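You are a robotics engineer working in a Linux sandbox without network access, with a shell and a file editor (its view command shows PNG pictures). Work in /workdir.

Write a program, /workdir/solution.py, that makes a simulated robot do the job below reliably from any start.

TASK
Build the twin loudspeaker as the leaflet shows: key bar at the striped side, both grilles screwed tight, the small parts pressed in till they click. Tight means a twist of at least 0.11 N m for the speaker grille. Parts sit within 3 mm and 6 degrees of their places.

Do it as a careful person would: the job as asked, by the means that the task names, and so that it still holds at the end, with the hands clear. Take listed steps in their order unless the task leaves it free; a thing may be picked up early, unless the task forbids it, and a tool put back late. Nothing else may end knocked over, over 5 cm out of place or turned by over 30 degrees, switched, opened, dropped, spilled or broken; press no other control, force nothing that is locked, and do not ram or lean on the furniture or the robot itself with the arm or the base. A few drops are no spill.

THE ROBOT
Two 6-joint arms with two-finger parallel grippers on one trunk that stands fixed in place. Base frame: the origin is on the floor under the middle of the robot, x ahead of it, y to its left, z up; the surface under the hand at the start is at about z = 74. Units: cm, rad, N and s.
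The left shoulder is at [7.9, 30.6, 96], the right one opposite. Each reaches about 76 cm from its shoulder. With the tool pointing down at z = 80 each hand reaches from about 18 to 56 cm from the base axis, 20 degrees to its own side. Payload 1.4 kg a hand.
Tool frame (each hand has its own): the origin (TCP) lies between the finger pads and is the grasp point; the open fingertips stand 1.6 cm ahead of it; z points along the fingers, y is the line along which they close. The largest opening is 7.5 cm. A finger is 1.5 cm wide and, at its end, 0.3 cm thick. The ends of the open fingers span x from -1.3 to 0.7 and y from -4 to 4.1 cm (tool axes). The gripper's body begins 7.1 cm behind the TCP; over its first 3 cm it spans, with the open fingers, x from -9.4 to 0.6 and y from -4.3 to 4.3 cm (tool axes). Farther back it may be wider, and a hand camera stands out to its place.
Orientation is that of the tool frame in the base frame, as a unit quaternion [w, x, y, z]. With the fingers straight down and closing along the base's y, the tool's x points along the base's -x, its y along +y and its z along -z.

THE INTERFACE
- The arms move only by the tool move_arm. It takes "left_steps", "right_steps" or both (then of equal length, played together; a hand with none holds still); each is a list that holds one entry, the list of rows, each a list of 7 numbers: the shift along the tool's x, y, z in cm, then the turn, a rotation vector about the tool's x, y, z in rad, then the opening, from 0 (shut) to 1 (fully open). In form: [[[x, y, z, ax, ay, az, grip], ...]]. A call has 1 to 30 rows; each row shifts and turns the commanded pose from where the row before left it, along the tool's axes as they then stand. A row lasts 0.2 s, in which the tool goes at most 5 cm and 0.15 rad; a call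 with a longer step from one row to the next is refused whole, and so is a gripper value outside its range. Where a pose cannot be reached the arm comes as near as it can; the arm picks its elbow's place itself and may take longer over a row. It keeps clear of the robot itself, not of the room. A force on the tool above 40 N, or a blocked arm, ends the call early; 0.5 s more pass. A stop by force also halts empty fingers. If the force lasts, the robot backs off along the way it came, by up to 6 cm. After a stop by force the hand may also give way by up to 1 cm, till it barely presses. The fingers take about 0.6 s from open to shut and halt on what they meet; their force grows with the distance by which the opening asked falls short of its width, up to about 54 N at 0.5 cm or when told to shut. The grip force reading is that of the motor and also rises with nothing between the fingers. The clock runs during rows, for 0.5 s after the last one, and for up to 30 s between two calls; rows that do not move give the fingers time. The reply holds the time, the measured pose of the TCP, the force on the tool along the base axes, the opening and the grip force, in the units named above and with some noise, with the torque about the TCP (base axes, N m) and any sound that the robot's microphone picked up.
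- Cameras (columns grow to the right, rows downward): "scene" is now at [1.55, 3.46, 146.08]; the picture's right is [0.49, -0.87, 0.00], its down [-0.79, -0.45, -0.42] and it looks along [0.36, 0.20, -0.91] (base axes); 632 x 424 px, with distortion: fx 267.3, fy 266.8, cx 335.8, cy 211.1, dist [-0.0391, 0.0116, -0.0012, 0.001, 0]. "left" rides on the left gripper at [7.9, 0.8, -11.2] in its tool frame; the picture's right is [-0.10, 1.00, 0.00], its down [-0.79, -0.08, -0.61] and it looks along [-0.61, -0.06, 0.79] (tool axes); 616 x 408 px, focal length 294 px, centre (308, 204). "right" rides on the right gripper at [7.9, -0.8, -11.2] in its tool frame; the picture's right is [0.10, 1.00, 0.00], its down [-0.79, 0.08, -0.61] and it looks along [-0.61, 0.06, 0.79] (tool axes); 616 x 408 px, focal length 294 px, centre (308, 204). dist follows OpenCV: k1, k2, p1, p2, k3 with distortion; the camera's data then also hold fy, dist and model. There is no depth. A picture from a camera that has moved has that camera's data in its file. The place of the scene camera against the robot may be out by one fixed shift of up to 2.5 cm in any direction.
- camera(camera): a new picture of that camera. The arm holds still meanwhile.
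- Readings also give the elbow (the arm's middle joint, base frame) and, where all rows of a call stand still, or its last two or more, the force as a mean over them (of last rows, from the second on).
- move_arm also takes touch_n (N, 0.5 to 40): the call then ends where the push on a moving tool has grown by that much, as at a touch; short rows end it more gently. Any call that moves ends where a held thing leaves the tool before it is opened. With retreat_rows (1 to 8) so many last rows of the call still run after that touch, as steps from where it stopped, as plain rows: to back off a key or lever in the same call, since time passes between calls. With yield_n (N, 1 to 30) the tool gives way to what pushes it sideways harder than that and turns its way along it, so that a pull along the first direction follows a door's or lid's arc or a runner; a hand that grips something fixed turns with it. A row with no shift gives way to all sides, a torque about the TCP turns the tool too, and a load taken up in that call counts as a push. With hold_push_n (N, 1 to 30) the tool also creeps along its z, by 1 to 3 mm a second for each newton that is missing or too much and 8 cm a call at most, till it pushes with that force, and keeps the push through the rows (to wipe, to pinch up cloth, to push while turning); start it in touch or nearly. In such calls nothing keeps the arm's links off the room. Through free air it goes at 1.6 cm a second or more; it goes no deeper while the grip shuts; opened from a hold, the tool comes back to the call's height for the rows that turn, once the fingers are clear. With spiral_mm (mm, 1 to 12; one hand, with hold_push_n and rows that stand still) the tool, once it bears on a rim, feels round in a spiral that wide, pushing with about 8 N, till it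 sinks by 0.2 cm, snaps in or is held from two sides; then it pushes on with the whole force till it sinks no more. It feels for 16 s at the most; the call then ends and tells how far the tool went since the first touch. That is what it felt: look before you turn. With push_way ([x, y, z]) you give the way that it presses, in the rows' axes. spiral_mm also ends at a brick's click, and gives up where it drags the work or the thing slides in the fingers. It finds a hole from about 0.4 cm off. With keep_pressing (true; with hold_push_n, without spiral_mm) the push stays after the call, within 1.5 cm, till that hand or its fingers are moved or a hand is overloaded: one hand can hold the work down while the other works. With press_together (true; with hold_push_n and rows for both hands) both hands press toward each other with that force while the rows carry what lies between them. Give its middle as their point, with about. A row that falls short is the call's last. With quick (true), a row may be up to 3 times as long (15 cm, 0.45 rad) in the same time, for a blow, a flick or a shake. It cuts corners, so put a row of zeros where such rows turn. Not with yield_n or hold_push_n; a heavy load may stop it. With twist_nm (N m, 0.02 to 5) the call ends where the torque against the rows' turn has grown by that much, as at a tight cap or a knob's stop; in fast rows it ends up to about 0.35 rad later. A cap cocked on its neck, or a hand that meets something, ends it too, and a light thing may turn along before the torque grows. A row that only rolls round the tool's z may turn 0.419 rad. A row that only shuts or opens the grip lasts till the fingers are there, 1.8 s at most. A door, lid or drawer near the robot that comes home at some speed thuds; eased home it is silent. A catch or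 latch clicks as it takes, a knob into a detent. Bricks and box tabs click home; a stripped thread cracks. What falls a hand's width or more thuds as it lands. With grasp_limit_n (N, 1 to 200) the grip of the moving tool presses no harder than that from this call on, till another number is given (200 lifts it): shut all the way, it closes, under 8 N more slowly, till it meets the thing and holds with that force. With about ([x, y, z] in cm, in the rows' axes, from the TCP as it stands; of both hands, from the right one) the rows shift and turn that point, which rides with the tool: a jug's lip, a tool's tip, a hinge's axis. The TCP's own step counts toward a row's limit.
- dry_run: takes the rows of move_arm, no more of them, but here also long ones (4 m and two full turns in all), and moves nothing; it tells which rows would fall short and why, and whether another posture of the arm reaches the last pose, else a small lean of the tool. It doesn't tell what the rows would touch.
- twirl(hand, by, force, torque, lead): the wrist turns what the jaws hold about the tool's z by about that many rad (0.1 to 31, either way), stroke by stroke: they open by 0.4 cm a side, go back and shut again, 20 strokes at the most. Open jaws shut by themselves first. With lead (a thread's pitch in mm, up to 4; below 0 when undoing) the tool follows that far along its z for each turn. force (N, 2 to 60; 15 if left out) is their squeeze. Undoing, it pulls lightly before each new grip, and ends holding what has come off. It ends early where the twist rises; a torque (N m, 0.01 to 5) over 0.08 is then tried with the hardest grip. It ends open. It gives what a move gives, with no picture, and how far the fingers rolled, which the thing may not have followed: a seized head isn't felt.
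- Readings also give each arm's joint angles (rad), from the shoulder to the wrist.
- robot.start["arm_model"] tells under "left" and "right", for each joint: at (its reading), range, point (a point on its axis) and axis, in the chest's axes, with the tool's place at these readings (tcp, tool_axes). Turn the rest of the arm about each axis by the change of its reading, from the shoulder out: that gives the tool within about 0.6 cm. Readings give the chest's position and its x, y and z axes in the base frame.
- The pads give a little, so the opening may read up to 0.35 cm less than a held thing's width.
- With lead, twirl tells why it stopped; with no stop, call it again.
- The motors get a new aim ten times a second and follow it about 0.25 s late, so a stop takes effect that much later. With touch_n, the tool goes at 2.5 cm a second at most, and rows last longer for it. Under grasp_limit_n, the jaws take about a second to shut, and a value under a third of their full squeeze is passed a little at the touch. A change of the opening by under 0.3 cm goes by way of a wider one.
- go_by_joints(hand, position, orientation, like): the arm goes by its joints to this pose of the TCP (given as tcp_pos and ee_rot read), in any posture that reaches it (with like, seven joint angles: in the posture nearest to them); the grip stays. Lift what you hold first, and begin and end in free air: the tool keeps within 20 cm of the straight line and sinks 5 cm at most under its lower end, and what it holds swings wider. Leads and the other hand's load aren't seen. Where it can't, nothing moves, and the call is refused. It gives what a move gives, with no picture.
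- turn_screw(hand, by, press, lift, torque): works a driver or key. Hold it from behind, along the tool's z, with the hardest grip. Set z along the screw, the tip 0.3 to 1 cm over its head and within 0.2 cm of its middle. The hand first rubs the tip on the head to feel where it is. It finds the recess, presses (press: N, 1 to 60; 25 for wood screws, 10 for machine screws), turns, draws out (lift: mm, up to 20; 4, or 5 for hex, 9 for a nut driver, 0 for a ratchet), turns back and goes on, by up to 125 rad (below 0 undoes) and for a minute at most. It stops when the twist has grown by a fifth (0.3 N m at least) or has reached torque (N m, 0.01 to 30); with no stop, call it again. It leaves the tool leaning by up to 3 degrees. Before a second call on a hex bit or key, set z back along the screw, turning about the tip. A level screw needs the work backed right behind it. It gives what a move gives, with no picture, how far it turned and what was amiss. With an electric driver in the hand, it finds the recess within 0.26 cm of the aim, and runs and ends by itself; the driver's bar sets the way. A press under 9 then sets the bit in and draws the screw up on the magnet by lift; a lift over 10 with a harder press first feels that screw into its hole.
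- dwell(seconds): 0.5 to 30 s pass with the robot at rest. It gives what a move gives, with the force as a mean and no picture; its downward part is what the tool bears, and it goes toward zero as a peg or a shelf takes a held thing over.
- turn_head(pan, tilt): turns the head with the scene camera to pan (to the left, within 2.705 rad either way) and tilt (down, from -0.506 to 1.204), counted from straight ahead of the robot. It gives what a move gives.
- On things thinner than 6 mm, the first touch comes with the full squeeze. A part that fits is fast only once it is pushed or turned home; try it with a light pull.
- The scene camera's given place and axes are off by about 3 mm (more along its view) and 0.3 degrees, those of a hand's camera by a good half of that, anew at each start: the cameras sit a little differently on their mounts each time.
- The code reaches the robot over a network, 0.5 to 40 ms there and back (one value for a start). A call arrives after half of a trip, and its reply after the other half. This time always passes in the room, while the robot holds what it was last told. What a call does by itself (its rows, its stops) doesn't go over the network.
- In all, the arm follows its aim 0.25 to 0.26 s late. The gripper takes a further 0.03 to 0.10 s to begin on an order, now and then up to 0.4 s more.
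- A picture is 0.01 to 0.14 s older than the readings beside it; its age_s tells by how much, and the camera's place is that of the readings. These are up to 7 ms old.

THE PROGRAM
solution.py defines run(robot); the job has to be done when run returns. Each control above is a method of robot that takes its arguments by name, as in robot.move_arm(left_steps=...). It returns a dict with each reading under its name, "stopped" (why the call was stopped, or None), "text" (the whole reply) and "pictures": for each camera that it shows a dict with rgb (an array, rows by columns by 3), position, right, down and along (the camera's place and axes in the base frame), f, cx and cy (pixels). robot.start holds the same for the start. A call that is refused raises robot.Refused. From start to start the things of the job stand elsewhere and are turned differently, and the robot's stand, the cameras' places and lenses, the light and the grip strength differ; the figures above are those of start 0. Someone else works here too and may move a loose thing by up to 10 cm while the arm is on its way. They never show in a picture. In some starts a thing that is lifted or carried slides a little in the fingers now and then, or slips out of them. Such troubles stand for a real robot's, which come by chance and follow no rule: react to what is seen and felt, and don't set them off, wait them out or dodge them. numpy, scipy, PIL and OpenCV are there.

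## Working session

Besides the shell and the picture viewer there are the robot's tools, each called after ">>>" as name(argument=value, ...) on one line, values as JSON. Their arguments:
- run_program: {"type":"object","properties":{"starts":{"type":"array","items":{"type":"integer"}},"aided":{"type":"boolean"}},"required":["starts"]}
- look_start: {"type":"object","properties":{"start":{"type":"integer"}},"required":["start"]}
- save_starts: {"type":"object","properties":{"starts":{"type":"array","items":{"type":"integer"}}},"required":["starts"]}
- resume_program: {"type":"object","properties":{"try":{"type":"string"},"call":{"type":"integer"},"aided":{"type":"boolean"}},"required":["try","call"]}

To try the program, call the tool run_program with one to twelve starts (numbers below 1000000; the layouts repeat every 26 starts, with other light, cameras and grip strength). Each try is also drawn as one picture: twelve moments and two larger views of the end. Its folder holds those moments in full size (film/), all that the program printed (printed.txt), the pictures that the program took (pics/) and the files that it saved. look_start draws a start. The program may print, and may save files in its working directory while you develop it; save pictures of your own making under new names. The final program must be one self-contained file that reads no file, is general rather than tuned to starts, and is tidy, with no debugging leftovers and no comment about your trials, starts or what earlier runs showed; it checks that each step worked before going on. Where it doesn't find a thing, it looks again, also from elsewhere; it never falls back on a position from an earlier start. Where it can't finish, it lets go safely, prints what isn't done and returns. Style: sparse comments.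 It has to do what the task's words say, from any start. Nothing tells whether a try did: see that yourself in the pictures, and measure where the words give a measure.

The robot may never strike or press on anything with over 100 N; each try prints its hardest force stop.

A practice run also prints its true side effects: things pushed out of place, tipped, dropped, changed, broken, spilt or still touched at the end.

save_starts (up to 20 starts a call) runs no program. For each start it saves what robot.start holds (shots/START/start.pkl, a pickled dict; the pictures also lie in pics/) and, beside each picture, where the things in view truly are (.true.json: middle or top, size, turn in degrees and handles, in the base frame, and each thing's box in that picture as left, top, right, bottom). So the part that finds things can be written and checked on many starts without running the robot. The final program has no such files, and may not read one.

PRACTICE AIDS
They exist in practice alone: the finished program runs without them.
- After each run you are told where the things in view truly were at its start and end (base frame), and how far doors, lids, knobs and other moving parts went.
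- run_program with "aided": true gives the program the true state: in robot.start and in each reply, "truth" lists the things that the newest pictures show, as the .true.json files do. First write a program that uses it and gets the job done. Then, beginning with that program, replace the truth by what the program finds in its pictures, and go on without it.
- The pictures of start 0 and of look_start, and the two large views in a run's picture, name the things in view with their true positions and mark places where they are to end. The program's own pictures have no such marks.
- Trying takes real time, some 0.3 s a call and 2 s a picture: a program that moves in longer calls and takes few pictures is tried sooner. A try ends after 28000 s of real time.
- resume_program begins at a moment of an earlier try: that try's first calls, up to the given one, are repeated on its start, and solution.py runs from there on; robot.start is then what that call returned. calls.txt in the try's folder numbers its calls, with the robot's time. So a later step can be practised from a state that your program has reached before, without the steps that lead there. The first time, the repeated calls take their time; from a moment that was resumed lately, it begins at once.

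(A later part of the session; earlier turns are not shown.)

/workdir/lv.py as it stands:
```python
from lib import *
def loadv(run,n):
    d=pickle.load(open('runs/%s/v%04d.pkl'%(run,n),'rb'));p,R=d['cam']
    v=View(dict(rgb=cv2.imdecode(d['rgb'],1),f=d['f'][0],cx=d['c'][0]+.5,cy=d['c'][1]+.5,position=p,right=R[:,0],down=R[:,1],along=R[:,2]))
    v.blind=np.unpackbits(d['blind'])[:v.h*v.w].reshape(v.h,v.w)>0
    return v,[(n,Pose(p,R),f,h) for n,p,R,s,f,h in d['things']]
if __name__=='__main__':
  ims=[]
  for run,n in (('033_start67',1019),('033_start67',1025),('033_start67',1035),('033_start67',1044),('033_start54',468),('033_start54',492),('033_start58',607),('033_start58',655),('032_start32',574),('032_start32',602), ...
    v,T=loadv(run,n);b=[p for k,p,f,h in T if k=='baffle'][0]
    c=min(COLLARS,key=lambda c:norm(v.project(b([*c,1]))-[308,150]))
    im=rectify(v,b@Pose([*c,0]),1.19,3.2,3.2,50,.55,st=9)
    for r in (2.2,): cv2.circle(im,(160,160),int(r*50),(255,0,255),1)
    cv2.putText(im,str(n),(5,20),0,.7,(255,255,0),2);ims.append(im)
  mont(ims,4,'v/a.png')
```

```bash
cd /workdir && cat src/h_find.py src/i_sight.py
```

```text
# ---------------------------------------------------------------- telling things from the table
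# Colours are logarithmic and taken against the table's: brightness from and to, red and blue tint,
# the least and most of that tint, and its scatter.

PAINTS = {
    "teal": (-1.3, 0.1, -0.82, 0.32, 0.5, 1.3, 0.09), "navy": (-1.0, -0.1, -0.37, 0.51, 0.6, 1.2, 0.06),
    "blue": (-0.9, 0.15, -0.62, 0.78, 0.6, 1.15, 0.08), "slate": (-1.3, -0.3, -0.08, 0.25, 0.6, 1.2, 0.04),
    "black": (-2.5, -0.6, -0.07, 0.23, 0.3, 1.4, 0.06), "red": (-1.3, -0.15, 0.9, 0.07, 0.3, 1.3, 0.08),
    "orange": (-1.5, 0.05, 0.45, -0.55, 0.4, 1.7, 0.1), "yellow": (-0.8, 0.15, 0.13, -0.93, 0.3, 1.25, 0.08),
    "green": (-1.2, -0.2, -0.75, -0.24, 0.4, 1.4, 0.1), "cream": (-0.5, 0.6, -0.015, 0.08, None, 1.2, 0.017),
    "foam": (-0.55, 0.55, -0.03, 0.14, None, 1.15, 0.02), "white": (-0.4, 0.75, -0.04, 0.18, None, 1.1, 0.02),
    "silver": (-0.6, 0.7, -0.095, 0.215, 0.6, 1.25, 0.04), "steel": (-1.15, 0.45, -0.07, 0.19, 0.0, 1.15, 0.035),
    "mirror": (-0.9, 0.2, -0.08, 0.19, 0.0, 1.15, 0.035), "dim": (-1.6, 0.2, -0.03, 0.1, 0.0, 1.5, 0.3),
    "gold": (-1.2, 0.3, 0.2, -0.55, 0.3, 1.3, 0.08), "mirrored table": (-0.9, 0.45, -0.07, 0.19, 0.0, 0.4, 0.04),
}


def fill(image, uv, value=1):
    cv2.fillConvexPoly(image, cv2.convexHull(np.rint(np.clip(uv, -3000, 3000) * 8).astype(np.int32)), value, shift=3)
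    return image


def grown(mask, by):
    return cv2.dilate(mask.astype(np.uint8), cv2.getStructuringElement(cv2.MORPH_ELLIPSE, (2 * by + 1,) * 2)) > 0


def ramp(x, lo, hi):
    return np.clip((x - lo) / (hi - lo), 0, 1)


def silhouette(view, kind, pose):
    mask = np.zeros((view.h, view.w), np.uint8)
    for P, _ in kind.shape.lumps:
        Q = view.cam.inv(pose(P))
        if Q[:, 2].max() > 1:
            fill(mask, view.lens(Q))
    return mask > 0


class Colours:
    """A view's colours against those of the table around."""

    def __init__(self, view, seed):
        L = np.log(view.soft + 6)
        F = np.dstack([L.mean(2), L[..., 0] - L[..., 1], L[..., 2] - L[..., 1]])
        warm = seed & (F[..., 2] < -0.06) & (np.abs(F[..., 1]) < 0.15)
        usual = np.median(F[warm], 0) if warm.sum() > 300 else np.array([4.8, 0.0, -0.19])
        D, limits = F - usual, (0.08, -0.6, 0.6)
        for _ in range(2):
            bare = (norm(D[..., 1:]) < limits[0]) & (D[..., 0] > limits[1]) & (D[..., 0] < limits[2]) & ~view.blind
            sums = cv2.resize(np.dstack([F * bare[..., None], bare]).astype(np.float32), None, fx=0.25, fy=0.25,
                              interpolation=cv2.INTER_AREA)
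            sums = cv2.GaussianBlur(sums, (0, 0), 3 if view.dist is not None else 7) + 1e-3 * np.r_[usual, 1].astype(np.float32)
            D, limits = F - cv2.resize(sums[..., :3] / sums[..., 3:], F.shape[1::-1]), (0.045, -0.25, 0.1)
        self.D = D
        tint, light = norm(D[..., 1:]), D[..., 0]
        self.fore = np.max([ramp(tint + 0.04 * np.minimum(light, 0), 0.05, 0.1), ramp(-light, 0.8, 1.1),
                            ramp(light, 0.1, 0.22) * ramp(D[..., 2], 0.01, 0.035)], 0)

    def fits(self, paint, window=np.s_[:, :]):
        lo, hi, red, blue, least, most, scatter = PAINTS[paint]
        light, tint, way = self.D[window][..., 0], self.D[window][..., 1:], np.array([red, blue], np.float32)
        share = np.clip(tint @ way / (way @ way), np.clip(1.9 * light, 0, 0.85) if least is None else least, most)
        off = norm(tint - share[..., None] * way) / scatter
        return np.exp(-0.5 * (off ** 2 + ((light - np.clip(light, lo, hi)) / 0.12) ** 2))

    def worth(self, paint, window):
        fit, fore = self.fits(paint, window), self.fore[window]
        return (fore * (1.25 * fit - 0.25) + (1 - fore) * (0.9 * fit - 1)).astype(np.float32)


class Guess:
    def __init__(self, name, pose, score, share):
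        self.name, self.pose, self.score, self.share, self.match = name, pose, score, share, 0.0

    @property
    def value(self):
        return self.score * (0.3 + self.match)


class Patch:
    """A part of a view in which to try out what stands there."""

    def __init__(self, view, colours, middle, half, hidden):
        self.view, self.colours, self.middle = view, colours, np.asarray(middle, float)
        self.corner = np.rint(self.middle).astype(int) - half
        self.size = 2 * half + 1
        lo, hi = np.clip(self.corner, 0, [view.w, view.h]), np.clip(self.corner + self.size, 0, [view.w, view.h])
        self.window = np.s_[lo[1]:hi[1], lo[0]:hi[0]]
        self.inner = np.s_[lo[1] - self.corner[1]:hi[1] - self.corner[1], lo[0] - self.corner[0]:hi[0] - self.corner[0]]
        self.open = self.padded(~hidden[self.window])
        self.maps = {}

    def padded(self, image):
        out = np.zeros((self.size, self.size), np.float32)
        out[self.inner] = image
        return out

    def worth(self, paint):
        if paint not in self.maps:
            self.maps[paint] = self.padded(self.colours.worth(paint, self.window)) * self.open
        return self.maps[paint]

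    def render(self, kind, pose):
        image, paints = np.zeros((self.size, self.size), np.uint8), sorted(kind.paints)
        order = 1 if pose.inv(self.view.cam.p)[2] > kind.centre[2] else -1
        for P, paint in kind.shape.lumps[::order]:
            uv = self.view.project(pose(P)) - self.corner
            fill(image, uv - 0.4 * unit(uv - uv.mean(0)), paints.index(paint) + 1)
        paints = ["mirrored table" if paint == "mirror" and pose.tilt < 0.3 else paint for paint in paints]
        return [(paint, (image == i + 1).astype(np.float32)) for i, paint in enumerate(paints)]

    def judge(self, name, pose, slide=0):
        """How much of the picture's colour it explains, at its best shift within slide pixels."""
        layers = self.render(KINDS[name], pose)
        inner = np.s_[slide:self.size - slide, slide:self.size - slide]
        total = sum(cv2.matchTemplate(self.worth(paint), mask[inner], cv2.TM_CCORR) for paint, mask in layers)
        v, u = np.unravel_index(total.argmax(), total.shape)
        centre = pose(KINDS[name].centre)
        pose = pose.shifted(self.view.at_height(self.view.project(centre) + [u - slide, v - slide], centre[2]) - centre)
        whole = sum(mask for _, mask in layers)
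        seen = (whole[inner] * self.open[v:v + self.size - 2 * slide, u:u + self.size - 2 * slide]).sum()
        guess = Guess(name, pose, total[v, u], total[v, u] / max(seen, 1))
        guess.seen = seen / max(whole.sum(), 1)
        return guess

    def guesses(self, name, slide, toppled, floor):
        kind, out = KINDS[name], []
        for R in kind.rests[1:] if toppled else kind.rests[:1]:
            level = abs(R[2, 2]) > 0.999
            span = kind.period if level else 2 * PI
            for yaw in np.arange(0, max(span, 0.1), PI / (16 if kind.size > 10 else 8)):
                high = kind.resting(0, 0, R, floor)(kind.centre)[2]
                out.append(self.judge(name, kind.resting(*self.view.at_height(self.middle, high)[:2], rz(yaw) @ R, floor), slide))
        return out

    def refine(self, guess, others):
        kind = KINDS[guess.name]
        lean = 0.002 if guess.pose.tilt < 0.01 else 0.06
        turn = 0.25 if kind.period or lean > 0.01 else 0.01
        fit = track(self.view, kind.shape, guess.pose, prior_info([0.5, 0.5, 0.06 + lean, lean, lean, turn]), others,
                    (5, 4, 3, 2, 1.5, 1.5) if self.size > 60 else (3, 2, 1.5, 1.5))
        guess = self.judge(guess.name, fit.pose)
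        guess.match, guess.fit = fit.match, fit
        return guess


def identify(view, colours, blob, hidden, names, others=(), topple=True, floor=TABLE):
    """The likeliest thing behind a blob of pixels, or None."""
    v, u = np.nonzero(blob)
    middle = np.array([u.mean(), v.mean()])
    scale = view.f[0] / (view.cam.inv(view.at_height(middle, floor + 1))[2])
    area = len(u) / scale ** 2
    shares = {paint: colours.fits(paint, (v, u)).mean() for paint in PAINTS}
    names = [name for name in names if area > 0.03 * KINDS[name].radius ** 2
             and max(shares[paint] for paint in KINDS[name].paints) > 0.15]
    if not names:
        return None
    slide = int(min(max(np.ptp(u), np.ptp(v)) / 2, 45) + 3)
    patches = {name: Patch(view, colours, middle, int(1.25 * KINDS[name].radius * scale) + slide + 2, hidden) for name in names}
    best = None
    for toppled in (False, True)[:1 + topple]:
        found = sorted((g for name in names for g in patches[name].guesses(name, slide, toppled, floor)), key=lambda g: -g.score)
        for guess in found[:8 if toppled else 4]:
            if guess.score > max(0.7 * found[0].score, 0.6 * best.score if best else 0):
                guess = patches[guess.name].refine(guess, others)
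                if best is None or guess.value > best.value * (1.2 if toppled and best.pose.tilt < 0.01 else 1):
                    best = guess
        if best and best.match > 0.7 and best.score > 0.65 * len(u):
            break
    return best


# ---------------------------------------------------------------- looking

LARGE = ("case", "rack", "baffle", "leaflet")
SMALL = [name for name in KINDS if name not in LARGE]
TRUNK = Shape().box(0, 0, 16.8, 43.5, 60, 85.9).drum(6, 30, 6, 85, 100).drum(6, -30, 6, 85, 100)


def blobs(mask, least):
    n, labels, stats, _ = cv2.connectedComponentsWithStats(mask.astype(np.uint8))
    return [labels == i for i in 1 + np.argsort(-stats[1:, 4]) if stats[i, 4] >= least]


def hull_of(mask):
    return cv2.convexHull(cv2.findNonZero(mask.astype(np.uint8)))[:, 0]


class Sight:
    """Keeps the list of things up to date from pictures."""

    def __init__(self, robot):
        self.robot, self.belief = robot, Belief()
        self.arms = [Arm(robot, side, self.belief) for side in SIDES]
        self.head = Head(robot, self.belief)
        self.things, self.table = self.belief.things, None

    def named(self, name):
        return [t for t in self.things if t.name == name]

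    def add(self, name, pose, spread):
        return Thing(self.belief, name, pose, spread)

    def forget(self, thing):
        self.things.remove(thing)
        self.belief.release(thing.at)

    def inland(self, P):
        """How far points lie inside the table's edge."""
        way = unit(np.roll(self.table, -1, 0) - self.table)
        off = np.asarray(P)[..., None, :2] - self.table
        return (way[:, 0] * off[..., 1] - way[:, 1] * off[..., 0]).min(-1)

    def covers(self, view, centre, radius, but=None):
        """The things that may hide what stands at centre."""
        ray, out = centre - view.cam.p, [(TRUNK, Pose(), 0.3)] * int(view.cam.p[0] < 17)
        for t in self.things:
            pose = t.pose
            d = pose(t.kind.centre) - view.cam.p
            along = np.clip(d @ ray / (ray @ ray), 0, 1)
            if t is not but and norm(d - along * ray) < t.kind.radius + radius:
                near = but is not None and (t is but.parent or t.parent is but or t.parent is but.parent is not None)
                out.append((t.shape, pose, (-0.012 if t.kind.size > 10 else 0.03) if near else 0.12))
        return out

    def observe(self, view, thing, least=0.45):
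        fit = thing.sight(view, self.covers(view, thing.centre, thing.kind.radius, thing), least)
        if fit.good:
            thing.accept(view, fit)
        return fit

    def mask_robot(self, view):
        mask = np.zeros((view.h, view.w), np.uint8)
        if view.owner is self.head:
            fill(mask, view.project(np.array([(x, y, 85.9) for x in (2, 16.9) for y in (-43.6, 43.6)])))
        for arm in self.arms:
            if arm is not view.owner:
                joints, _, tool = chain(arm.side, arm.q + arm.bent(arm.q))
                bones = [joints[0], joints[2], joints[3], joints[4], tool([-3, 0, -7]), tool([5, 0, -10]), tool.p]
                for a, b in zip(bones, bones[1:]):
                    Q = view.cam.inv(np.array([p + 6 * d for p in (a, b) for d in np.r_[np.eye(3), -np.eye(3)]]))
                    if Q[:, 2].min() > 3:
                        fill(mask, view.lens(Q))
        view.blind = view.blind | (mask > 0)

    def on_table(self, view, margin=0.0):
        uv = np.dstack(np.meshgrid(np.arange(0, view.w, 4) + 1.5, np.arange(0, view.h, 4) + 1.5))
        P = view.at_height(uv, TABLE)
        inside = self.inland(P) if self.table is not None else 1 - np.abs((P[..., :2] - [47, 0]) / [17, 35]).max(-1)
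        inside[TRUNK.hides(P.reshape(-1, 3), view.cam.p, 0.2).reshape(inside.shape)] = -1
        return (cv2.resize(inside.astype(np.float32), None, fx=4, fy=4)[:view.h, :view.w] > margin) & ~view.blind

    def colours(self, view):
        if view.colours is None:
            self.mask_robot(view)
            view.colours = Colours(view, self.on_table(view))
        return view.colours

    def find_table(self, view):
        bare = cv2.morphologyEx((self.colours(view).fore < 0.3).astype(np.uint8), cv2.MORPH_OPEN, np.ones((5, 5)))
        top = blobs(bare, 5000)
        if not top:
            raise Trouble("the table isn't in sight")
        P = view.at_height(hull_of(top[0]), TABLE)[:, :2].astype(np.float32)
        self.table = cv2.convexHull(cv2.boxPoints(cv2.minAreaRect(P)))[:, 0].astype(float)

    def find_leaflet(self, view):
        colours = self.colours(view)
        paper = blobs(cv2.morphologyEx((colours.fits("white") * (colours.D[..., 0] > 0.2) * ~view.blind > 0.2).astype(np.uint8),
                                       cv2.MORPH_CLOSE, np.ones((3, 3))), 1500)
        for blob in paper:
            P = view.at_height(hull_of(blob), TABLE)[:, :2]
            foot = P[np.argsort(P[:, 0])][0]
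            legs = [(b - a) * np.sign(b[1] - a[1]) for a, b in zip(P, np.roll(P, 1, 0)) if max(a[0], b[0]) < foot[0] + 20]
            if self.inland(foot) > 0 and legs:
                way = unit(max(legs, key=lambda d: d[1]))
                base = flat(0, 0, np.arctan2(-way[0], way[1]))
                Q = P @ base.R[:2, :2]
                front = Q[Q[:, 0] < Q[:, 0].min() + 2]
                pose = base @ Pose([Q[:, 0].min(), (front[:, 1].min() + front[:, 1].max()) / 2, 0])
                return self.note_down(view, "leaflet", pose, 0.7)

    def note_down(self, view, name, pose, spread):
        """A new thing, tied to the camera that saw it."""
        thing = self.add(name, pose, 3.0)
        if pose.tilt < 0.01:
            thing.local = flat(*pose.p[:2], pose.yaw, pose.p[2] if pose.p[2] > TABLE + 0.35 else TABLE)
        across = np.linalg.svd([pose.p - view.cam.p])[2][1:]
        self.belief.know(across @ thing.expected(view)[0][:3], across @ (pose.p - thing.local.p), [spread, spread])
        view.owner.place_camera(view)
        return thing

    def find_large(self, view):
        colours, area = self.colours(view), self.on_table(view)
        for name, paint in (("case", "teal"), ("rack", "navy"), ("baffle", "slate")):
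            hidden = view.blind | self.taken(view, [t for t in self.things if t.name in LARGE and t.name != "leaflet"], 0)
            mask = (colours.fits(paint) > 0.3) & area & ~hidden & ~self.taken(view, self.named("leaflet") * (name != "case"), 0)
            found = [identify(view, colours, blob, hidden, [name], topple=False) for blob in blobs(mask, 400)[:2]]
            best = max(filter(None, found), key=lambda g: g.value, default=None)
            if best and best.share > 0.3 and not self.named(name):
                self.note_down(view, name, best.pose, 0.25).stir(0, 0.02)

    def taken(self, view, things, margin):
        mask = np.zeros((view.h, view.w), bool)
        for t in things:
            mask |= silhouette(view, t.kind, t.pose)
        return grown(mask, margin) if margin else mask

    def find_small(self, view, known, within, topple=True):
        """Guesses for whatever shows on the table besides the known things."""
        colours = self.colours(view)
        hidden = ~self.on_table(view, 1.5) | self.taken(view, known, 2)
        todo, out = blobs((colours.fore > 0.5) & ~hidden, 3), []
        while todo:
            blob = todo.pop(0)
            v, u = np.nonzero(blob)
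            spot = view.at_height([u.mean(), v.mean()], TABLE + 1)
            area = len(u) * (view.cam.inv(spot)[2] / view.f[0]) ** 2
            if norm(spot - view.cam.p) > within or not 0.3 < area < 120:
                continue
            others = [c for c in self.covers(view, spot, 3) if any(c[0] is t.shape and norm(c[1].p - t.pose.p) < 1e-6 for t in known)]
            guess = identify(view, colours, blob, hidden, SMALL, others, topple)
            if guess and guess.share > 0.15 and guess.seen > 0.25:
                out.append(guess)
                hidden = hidden | grown(silhouette(view, KINDS[guess.name], guess.pose), 2)
                todo += [b for b in blobs(blob & ~hidden, 3) if b.sum() < len(u)]
        return out
```

```bash
cd /workdir && cat src/j_motion.py; cat q2.py; cat off.py; cat lib.py
```

```text
# ---------------------------------------------------------------- getting about

PARK = np.array([-1.5, -0.2, 1.6, 1.4, PI / 2, 0])
CELLS = np.array([(x, y, TABLE + 0.8) for x in np.arange(18, 86, 3.0) for y in np.arange(-90, 91, 3.0)])


def stance(azimuth, pitch):
    """The tool's axes with the fingers leaning by pitch toward azimuth."""
    return rz(azimuth) @ ry(-pitch) @ DOWN


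def bearing(arm, point):
    d = point - shoulder(arm.side)
    return np.arctan2(d[1], d[0]), norm(d[:2])


class Motion(Sight):
    def __init__(self, robot):
        super().__init__(robot)
        self.dice = np.random.default_rng(0)
        self.unparked, self.unseen, self.failed_grips = set(self.arms), np.ones(len(CELLS)), []

    def obstacles(self, *skip):
        return [(t.shape, t.pose.inv, t.centre, t.kind.radius, t.pose(t.kind.hull)[:, 2].max())
                for t in self.things if t not in skip and not isinstance(t.parent, Arm)]

    @staticmethod
    def clearance(P, room, obstacles, far=3.0, table=True):
        out = min(far, (P[:, 2] - room).min() - TABLE if table else far)
        if (P[:, 0] - room).min() < 17.6 + far:
            out = min(out, (TRUNK.distance(P) - room).min() - 0.8)
        low = P[:, 2] - room
        for shape, inverse, centre, radius, top in obstacles:
            k = np.flatnonzero(low < top + out)
            k = k[norm(P[k] - centre) - room[k] < radius + out]
            if len(k):
                out = min(out, (shape.distance(inverse(P[k])) - room[k]).min())
        return out

    def carried_points(self, arm):
        return arm.points(max(arm.width, arm.grip * OPEN), None if arm.held is None else arm.held.local(arm.held.kind.skin))

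    @staticmethod
    def raised(arm, q, height):
        pose = arm.model(q)[0]
        inward = unit((shoulder(arm.side) - pose.p) * [1, 1, 0])
        for back in (0, 0.3, 0.7, 1.2):
            higher = arm.joints(pose.shifted(height * (UP + back * inward)), 0.0)
            if higher is not None:
                return higher
        return q - [0, height / 50, 0, 0, 0, 0]

    def route(self, arm, goal):
        """Readings that lead straight up, across in free air, and straight down to goal."""
        pts, room = self.carried_points(arm)
        obstacles, want = self.obstacles(), 2.2 + 1.5 * arm.doubt()

        def free(qs):
            return self.clearance(np.concatenate([arm.model(q)[0](pts[::2]) for q in qs]), np.tile(room[::2], len(qs)),
                                  obstacles, want + 1)

        def ladder(q, extra):
            steps = [q]
            while len(steps) < 10 and (free(steps[-1:]) < want + 0.3 or extra > 0):
                extra -= 1.5 * (free(steps[-1:]) >= want + 0.3)
                steps.append(self.raised(arm, q, 1.5 * len(steps)))
            return steps

        best = -np.inf, None
        for extra, fold in ((0, 0), (1.5, 0), (3, 0), (6, 0), (3, 0.5), (6, 0.5), (9, 0), (6, 1)):
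            up, down = ladder(arm.q, extra), ladder(goal, extra)
            across = [up[-1], down[-1]]
            if fold:
                tucked = [q + fold * np.r_[0, PARK[1:4] - q[1:4], 0, 0] for q in across]
                across[1:1] = tucked
            gap = min(free(np.linspace(a, b, 2 + int(norm(b - a) / 0.06))) for a, b in zip(across, across[1:]))
            if gap > best[0]:
                best = gap, up[1:] + across[1:-1] + down[::-1]
            if gap > want:
                break
        return best[1]

    def rise(self, arm, height=2.5):
        arm.lead([self.raised(arm, arm.q, h) for h in np.linspace(0, height, 4)[1:]], speed=0.4)

    def travel(self, arm, goal, exact=False, speed=0.8):
        q = arm.joints(goal, 0.0) if isinstance(goal, Pose) else goal
        if q is None:
            raise Trouble("out of reach")
        for other in self.arms:
            if other is not arm and other in self.unparked and goal is not PARK:
                self.park(other)
        self.unparked.add(arm)
        for _ in range(2):
            if arm.adrift or norm(arm.aim - arm.q) > 0.05:
                self.rise(arm, 3)
                arm.resync(arm.q)
            if arm.lead(self.route(arm, q), speed=speed):
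                return arm.resync(arm.aim) if exact else None
            arm.adrift = True
        raise Trouble("the %s arm was stopped on its way" % arm.side)

    def park(self, arm):
        if arm in self.unparked:
            self.travel(arm, PARK)
            self.unparked.discard(arm)

    def viewpoint(self, arm, point, azimuth, pitch, distance, row=130):
        R, mount = stance(azimuth, pitch), arm.mount
        return Pose(point - distance * unit(R @ mount.R @ [0, (row - 204) / 294, 1]) - R @ mount.p, R)

    def can_look(self, arm, pose, obstacles):
        pts, room = self.carried_points(arm)
        need = 1.5 + 2 * arm.doubt()
        return arm.joints(pose, 0.08) is not None and self.clearance(pose(pts), room, obstacles, need + 1) > need

    def hiding(self, eye, point, but=None):
        """The share of a spot that things hide from eye, or more than all of it behind the robot's trunk."""
        rim = point + circle(0, 0, 0.8, 0, 6)
        behind = [t.shape.hides(t.pose.inv(rim), t.pose.inv(eye), 0.15) for t in self.things
                  if t is not but and 1 < norm(t.centre - point) < 18 + t.kind.radius]
        return np.any(behind + [np.zeros(6)], 0).mean() + 2 * TRUNK.hides(rim, eye, 0.4).any()

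    def look_at(self, point, distance=24, avoid=(), thing=None, arms=None):
        """A hand camera's view of point, from another side than those in avoid, or None."""
        obstacles, options = self.obstacles(), []
        for arm in arms or self.arms:
            azimuth, reach = bearing(arm, point)
            for turn in (0, 0.4, -0.4, 0.9, -0.9, 1.5, -1.5):
                for pitch in (0.15, -0.15, 0.4, 0.65):
                    for far in (1, 1.25, 1.55):
                        pose = self.viewpoint(arm, point, azimuth + turn, pitch, distance * far)
                        eye = pose(arm.mount.p)
                        same = sum(np.exp(-(norm(unit(eye - point) - unit(e - point)) / 0.35) ** 2) for e in avoid)
                        cost = 0.2 * abs(turn) + abs(pitch - 0.15) + 2 * (far - 1) + 2 * same + reach / 40
                        options.append((cost + 0.5 * (arm not in self.unparked), arm, pose, eye))
        best = np.inf, None, None
        for cost, arm, pose, eye in sorted(options, key=lambda o: o[0]):
            if cost < best[0] and self.can_look(arm, pose, obstacles):
                stretch = max(BEND + 0.7 - arm.joints(pose)[2], 0)
                best = min(best, (cost + 3 * self.hiding(eye, point, thing) + 2 * stretch, arm, pose), key=lambda o: o[0])
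        if best[1] is not None:
            self.travel(best[1], best[2])
            return best[1].view()

    def orient(self, view, thing):
        """Observe a nearly symmetric thing, and weigh up which way round it stands."""
        others, pose = self.covers(view, thing.centre, thing.kind.radius, thing), thing.local
        fits = []
        for turn in (0, PI):
            thing.local = pose @ Pose(R=rz(turn))
            fits.append(thing.sight(view, others))
        flip = int(fits[1].match > fits[0].match)
        best, half = fits[flip], Pose(R=rz(PI))
        thing.local = pose @ half if flip and best.good else pose
        if best.good:
            other = track(view, thing.shape, best.pose @ half, prior_info([0.05] * 3 + [0.005] * 3), others, (2, 1.5, 1.5))
            lead = (best.match - other.match) * best.count + (1 - 2 * flip) * thing.lead
            thing.accept(view, best)
            thing.local = thing.local @ half if lead < 0 else thing.local
            thing.lead, thing.sure = abs(lead), abs(lead) > 50
        return best.good

    def calibrate(self, arm, looks):
        """Learn the arm's errors by looking at the large things from many postures."""
        good = 0
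        for _ in range(looks + 6):
            targets = [t for t in self.things if t.name in ("case", "baffle", "rack")]
            obstacles, best = self.obstacles(), (-np.inf, None)
            for _ in range(150):
                thing = targets[self.dice.integers(len(targets))]
                first = arm.doubt() > 0.8
                point = thing.centre + [*self.dice.uniform(-3, 3, 2) * (not first), 1]
                turn, pitch = self.dice.uniform([-1.6, -0.25], [1.6, 0.7]) * (0.5 if first else 1)
                pose = self.viewpoint(arm, point, bearing(arm, point)[0] + turn, pitch, self.dice.uniform(20, 32) + 10 * first, 115)
                q = arm.joints(pose, 0.1)
                if q is not None and self.can_look(arm, pose, obstacles):
                    S = self.belief.spread(self.belief.rows((arm.at, arm.model(q)[1])) * np.c_[[1, 1, 1, 15, 15, 15]])
                    gain = (1 if first else np.trace(S)) * (0.4 if thing.name == "rack" else 1 if thing.sure else 2) \
                        / norm(pose(arm.mount.p) - point)
                    best = max(best, (gain * self.dice.uniform(0.7, 1), pose), key=lambda o: o[0])
            if best[1] is None:
                break
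            self.travel(arm, best[1])
            good += self.see_large(arm.view())
            if good >= looks:
                return True
        return False

    @staticmethod
    def in_sight(view, P, things, margin):
        seen = view.clear(view.project(P), margin) & ~TRUNK.hides(P, view.cam.p, 0.5)
        for t in things:
            if t.name in LARGE:
                seen &= ~t.shape.hides(t.pose.inv(P), t.pose.inv(view.cam.p), 0.5)
        return seen

    def share_seen(self, view, thing):
        pose = thing.pose
        P = pose(thing.kind.skin)
        if view.cam.inv(P)[:, 2].min() < 2:
            return 0.0
        seen = view.clear(view.project(P), 2)
        for shape, at, grow in self.covers(view, thing.centre, thing.kind.radius, thing):
            seen &= ~shape.hides(at.inv(P), at.inv(view.cam.p), -0.03)
        return seen.mean()

    def see_large(self, view):
        """Observe the case, baffle and rack as far as they show. Tells whether one was found."""
        found = False
        shown = [(self.share_seen(view, t), t) for t in self.things if t.name in ("case", "baffle", "rack")]
        for share, thing in sorted(shown, key=lambda s: -s[0] / norm(s[1].centre - view.cam.p)):
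            if share > 0.4 and norm(thing.centre - view.cam.p) < 55:
                if thing.kind.period > PI and not thing.sure:
                    found |= self.orient(view, thing)
                else:
                    good = self.observe(view, thing).good or share > 0.6 and self.follow(view, thing)
                    thing.astray = not good and (thing.astray or share > 0.8)
                    found |= good
        return found

    def follow(self, view, thing):
        """Observe a large thing that may have been pushed a little, with what is built into it."""
        root, kept = lineage(thing)[0], self.belief.P.copy()
        root.stir(1.2, 0.06)
        if self.observe(view, thing, 0.55).good:
            return True
        self.belief.P = kept
        return False

    def scan(self, view, within=36):
        """Bring the list up to date with all that a close view shows."""
        self.see_large(view)
        near = np.flatnonzero((norm(CELLS - view.cam.p) < within) & (view.cam.inv(CELLS)[:, 2] > 5))
        self.unseen[near[self.in_sight(view, CELLS[near], self.things, 12)]] *= 0.2
        known, doubtful = [], []
        for t in list(self.things):
            plain = t.name in SMALL and t.parent is None and norm(t.centre - view.cam.p) < within \
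                and self.share_seen(view, t) > 0.85
            (doubtful if plain and not (t.sure and self.confirm(view, t)) else known).append(t)
        for guess in self.find_small(view, known, within + 4):
            centre = guess.pose(KINDS[guess.name].centre)
            sure = guess.seen > 0.8 and guess.match > (0.55 if guess.pose.tilt < 0.01 else 0.42) and guess.share > 0.3
            twins = [t for t in self.things if t.name in SMALL and t.parent is None and norm(t.centre - centre) < 1.3
                     or t in doubtful and t.name == guess.name and norm(t.centre - centre) < 3]
            if guess.pose.tilt > 0.01:
                sure &= any(t.name == guess.name and t.pose.R[:, 2] @ guess.pose.R[:, 2] > 0.85 for t in twins)
            if sure or guess.match > 0.4 and not any(t in known for t in twins):
                for t in twins:
                    self.forget(t)
                thing = self.note_down(view, guess.name, guess.pose, 0.15)
                thing.sure = sure and self.observe(view, thing, 0.4).good
        for t in doubtful:
            if t in self.things:
                self.forget(t)

    def confirm(self, view, thing):
        """Observe a thing, if its edges are plain, or faint and its colours are there."""
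        fit = thing.sight(view, self.covers(view, thing.centre, thing.kind.radius, thing), 0.42 if thing.pose.tilt < 0.01 else 0.33)
        if fit.good and not (thing.sure and fit.match > 0.54):
            centre = fit.pose(thing.kind.centre)
            half = int(1.4 * thing.kind.radius * view.f[0] / view.cam.inv(centre)[2]) + 3
            patch = Patch(view, self.colours(view), view.project(centre), half, view.blind)
            fit.good = patch.judge(thing.name, fit.pose).share > 0.15
        if fit.good:
            thing.accept(view, fit)
        return fit.good

    def survey(self, pan=0.0):
        for arm in self.arms:
            self.park(arm)
        self.robot.turn_head(pan=pan, tilt=1.0)
        view = self.head.view()
        if self.table is None:
            self.find_table(view)
        if not self.named("leaflet"):
            self.find_leaflet(view)
        self.find_large(view)
        for guess in self.find_small(view, list(self.things), 150, topple=False):
            if guess.match > 0.3 and min(bearing(arm, guess.pose.p)[1] for arm in self.arms) < 80:
                self.note_down(view, guess.name, guess.pose, 0.3)
        return view

    def inspect(self, distance=26):
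        """Have a close look at each thing that isn't known for sure."""
        eyes = []
        for _ in range(40):
            todo = [t for t in self.things if t.name in SMALL and not t.sure]
            if not todo:
                return
            side = -1 if self.arms[1] in self.unparked else 1
            thing = max(todo, key=lambda t: side * t.centre[1])
            spot = thing.centre
            before = [eye for at, eye in eyes if norm(at - spot) < 2]
            near = [t.centre for t in todo if norm(t.centre - spot) < 12 and not before and distance > 20]
            view = len(before) < 4 and self.look_at(np.mean(near + [spot], 0), 19 if before else distance, before, thing)
            if view:
                eyes.append((spot, view.cam.p))
                self.scan(view)
            else:
                self.forget(thing)
from off import *
run='033_start42';W=state(run,477)
r=[t for t in W.things if t.name=='rivet' and abs(t.centre[1]-11.7)<1][0];W.forget(r)
for n in [483,486,510,512,666,690,692,697]:
    v,T=wview(W,run,n)
    P=np.array([71.2,2.2,74.8]);uv=v.project(P)
    for t in W.things:
        if t.name=='knob': t.local=[p for k,p,f,h in T if k=='knob'][0]
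    c=W.colours(v);hid=~W.on_table(v,1.5)|W.taken(v,W.things,2)
    scale=294/v.cam.inv(P)[2]
    m=(c.fore>.5)&~hid;yy,xx=np.mgrid[:v.h,:v.w];near=np.hypot(xx-uv[0],yy-uv[1])<1.6*scale
    print(n,'scale %.1f'%scale,[round(b.sum()/scale**2,2) for b in blobs(m&near,3)])
    w,u=np.nonzero(m&near)
    if not len(u): continue
    p=Patch(v,c,[u.mean(),w.mean()],int(1.25*1.6*scale)+12,hid)
    others=W.covers(v,P,3)
    G=p.guesses('rivet',8,False,TABLE)+p.guesses('rivet',8,True,TABLE)
    for tilt in (0,74,90,180):
        g=max([g for g in G if abs(np.degrees(g.pose.tilt)-tilt)<3],key=lambda g:g.score);h=p.refine(g,others)
        f=seek(v,KINDS['rivet'].shape,g.pose,prior_info([.5,.5,.06,.05,.05,.25]),int(.8*scale),others)
        k=p.judge('rivet',f.pose)
        print('   ',tilt,'score %.0f share %.2f -> %.0f %.2f match %.2f'%(g.score,g.share,h.score,h.share,h.match),'| seek',f,'%.0f %.2f'%(k.score,k.share),f.pose.p)
from lv import *
exec(open('dev/dbg.py').read())
class Dummy:
    n=0;Refused=Exception
def state(run,n): return load('/workdir/runs/%s/state_%d.pkl'%(run,n),Dummy())
class Still:
    def place_camera(s,v): pass
def wview(W,run,n):
    v,T=loadv(run,n);v.owner=W.arms[0] if pickle.load(open('runs/%s/v%04d.pkl'%(run,n),'rb'))['side']=='left' else W.arms[1]
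    W.mask_robot=lambda view:None
    return v,T
import json
def pic(run,name):
    d=json.load(open('runs/%s/pics/%s.json'%(run,name)));d['rgb']=cv2.imread('runs/%s/pics/%s.png'%(run,name))[...,::-1];return d
rawview=_view;Arm.view=_view
import glob,pickle,time,sys
for _f in sorted(glob.glob('/workdir/src/*.py')): exec(compile(open(_f).read(),_f,'exec'))
from mont import mont
from grid import grid
np.set_printoptions(precision=2,suppress=True,linewidth=170)
def draw(view,items,k=2,box=None,gam=.7,flip=True):
    im=cv2.resize((255*(view.rgb/255.)**gam).astype(np.uint8),None,fx=k,fy=k,interpolation=cv2.INTER_CUBIC)
    for it in items:
        P,uv,n,w,cue=view.outline(*it)
        for u in uv: cv2.circle(im,tuple(np.rint(((u+.5)*k-.5)*8).astype(int)),6,(255,60,0),-1,cv2.LINE_AA,3)
    if box is not None:
        x0,y0,x1,y1=[int(max(0,b)*k) for b in box];im=im[y0:y1,x0:x1]
    return im[::-1,::-1].copy() if flip else im
def rectify(view,pose,z,hx,hy,k=60,gam=.7,st=1):
    xs=np.arange(-hx,hx,1/k);ys=np.arange(hy,-hy,-1/k)
    X,Y=np.meshgrid(xs,ys);uv=view.project(pose(np.stack([X,Y,np.full_like(X,z)],-1)))
    im=cv2.remap((255*(view.rgb/255.)**gam).astype(np.uint8),uv.astype(np.float32),None,cv2.INTER_CUBIC)
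    for x in np.arange(-int(hx),hx,st):
        for y in np.arange(-int(hy),hy,st):
            cv2.circle(im,(int(round((x+hx)*k)),int(round((hy-y)*k))),2 if x*y==0 else 1,(255,0,0),-1)
    return im
def bundle(make,th,views,poses,free,reaches=(4,3,2,2,1.5,1.5),psig=(1,1,1,.1,.1,.1),tsig=.2,others=None):
    th=dict(th);th0=dict(th);poses=list(poses);p0=list(poses);m=len(free)
    for reach in reaches:
        S=make(**th);D=[make(**{**th,k:th[k]+1e-5}) for k in free]
        N=m+6*len(views);H=np.zeros((N,N));b=np.zeros(N);rs=[]
        for i,(v,pose) in enumerate(zip(views,poses)):
            eye=pose.inv(v.cam.p);PA=S.edges(eye)[0]
            P,uv,n,w,cue=v.outline(S,pose,others[i] if others else ())
            from scipy.spatial import cKDTree
            idx=cKDTree(PA).query(P)[1]
            d,g=v.snap(uv,n,cue,reach);X=pose(P)
            dn=np.stack([((v.project(X+e*.01)-uv)*n).sum(1)*100 for e in np.eye(3)],1)
            J=np.zeros((len(P),N));J[:,m+6*i:m+6*i+6]=np.c_[dn,np.cross(X-pose.p,dn)]
            for j,Sd in enumerate(D):
                Pd=Sd.edges(eye)[0]
                if len(Pd)==len(PA): J[:,j]=((((Pd-PA)[idx]*1e5)@pose.R.T)*dn).sum(1)
            k=w*g*g/(g*g+25)/(1+(d/max(.5*reach,.6))**2)**2/.25
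            H+=J.T@(J*k[:,None]);b+=J.T@(k*d);rs.append((w*g*g/(g*g+4)*np.exp(-(d/.9)**2)).sum()/w.sum())
            I=prior_info(psig);H[m+6*i:m+6*i+6,m+6*i:m+6*i+6]+=I;b[m+6*i:m+6*i+6]+=I@p0[i].minus(pose)
        for j,k in enumerate(free): H[j,j]+=1/tsig**2;b[j]+=(th0[k]-th[k])/tsig**2
        x=np.linalg.solve(H,b)
        for j,k in enumerate(free): th[k]+=x[j]
        poses=[p.nudged(x[m+6*i:m+6*i+6]) for i,p in enumerate(poses)]
    sd=np.sqrt(np.diag(np.linalg.inv(H)))
    print('match',np.array(rs));print(', '.join(f'{k}={th[k]:.3f}({sd[j]:.3f})' for j,k in enumerate(free)))
    return th,poses
def hview(r,side,w=7.5):
    v=View(r['pictures'][side]);v.blind=gripper_mask(v,cam_mount(side),w);return v
```

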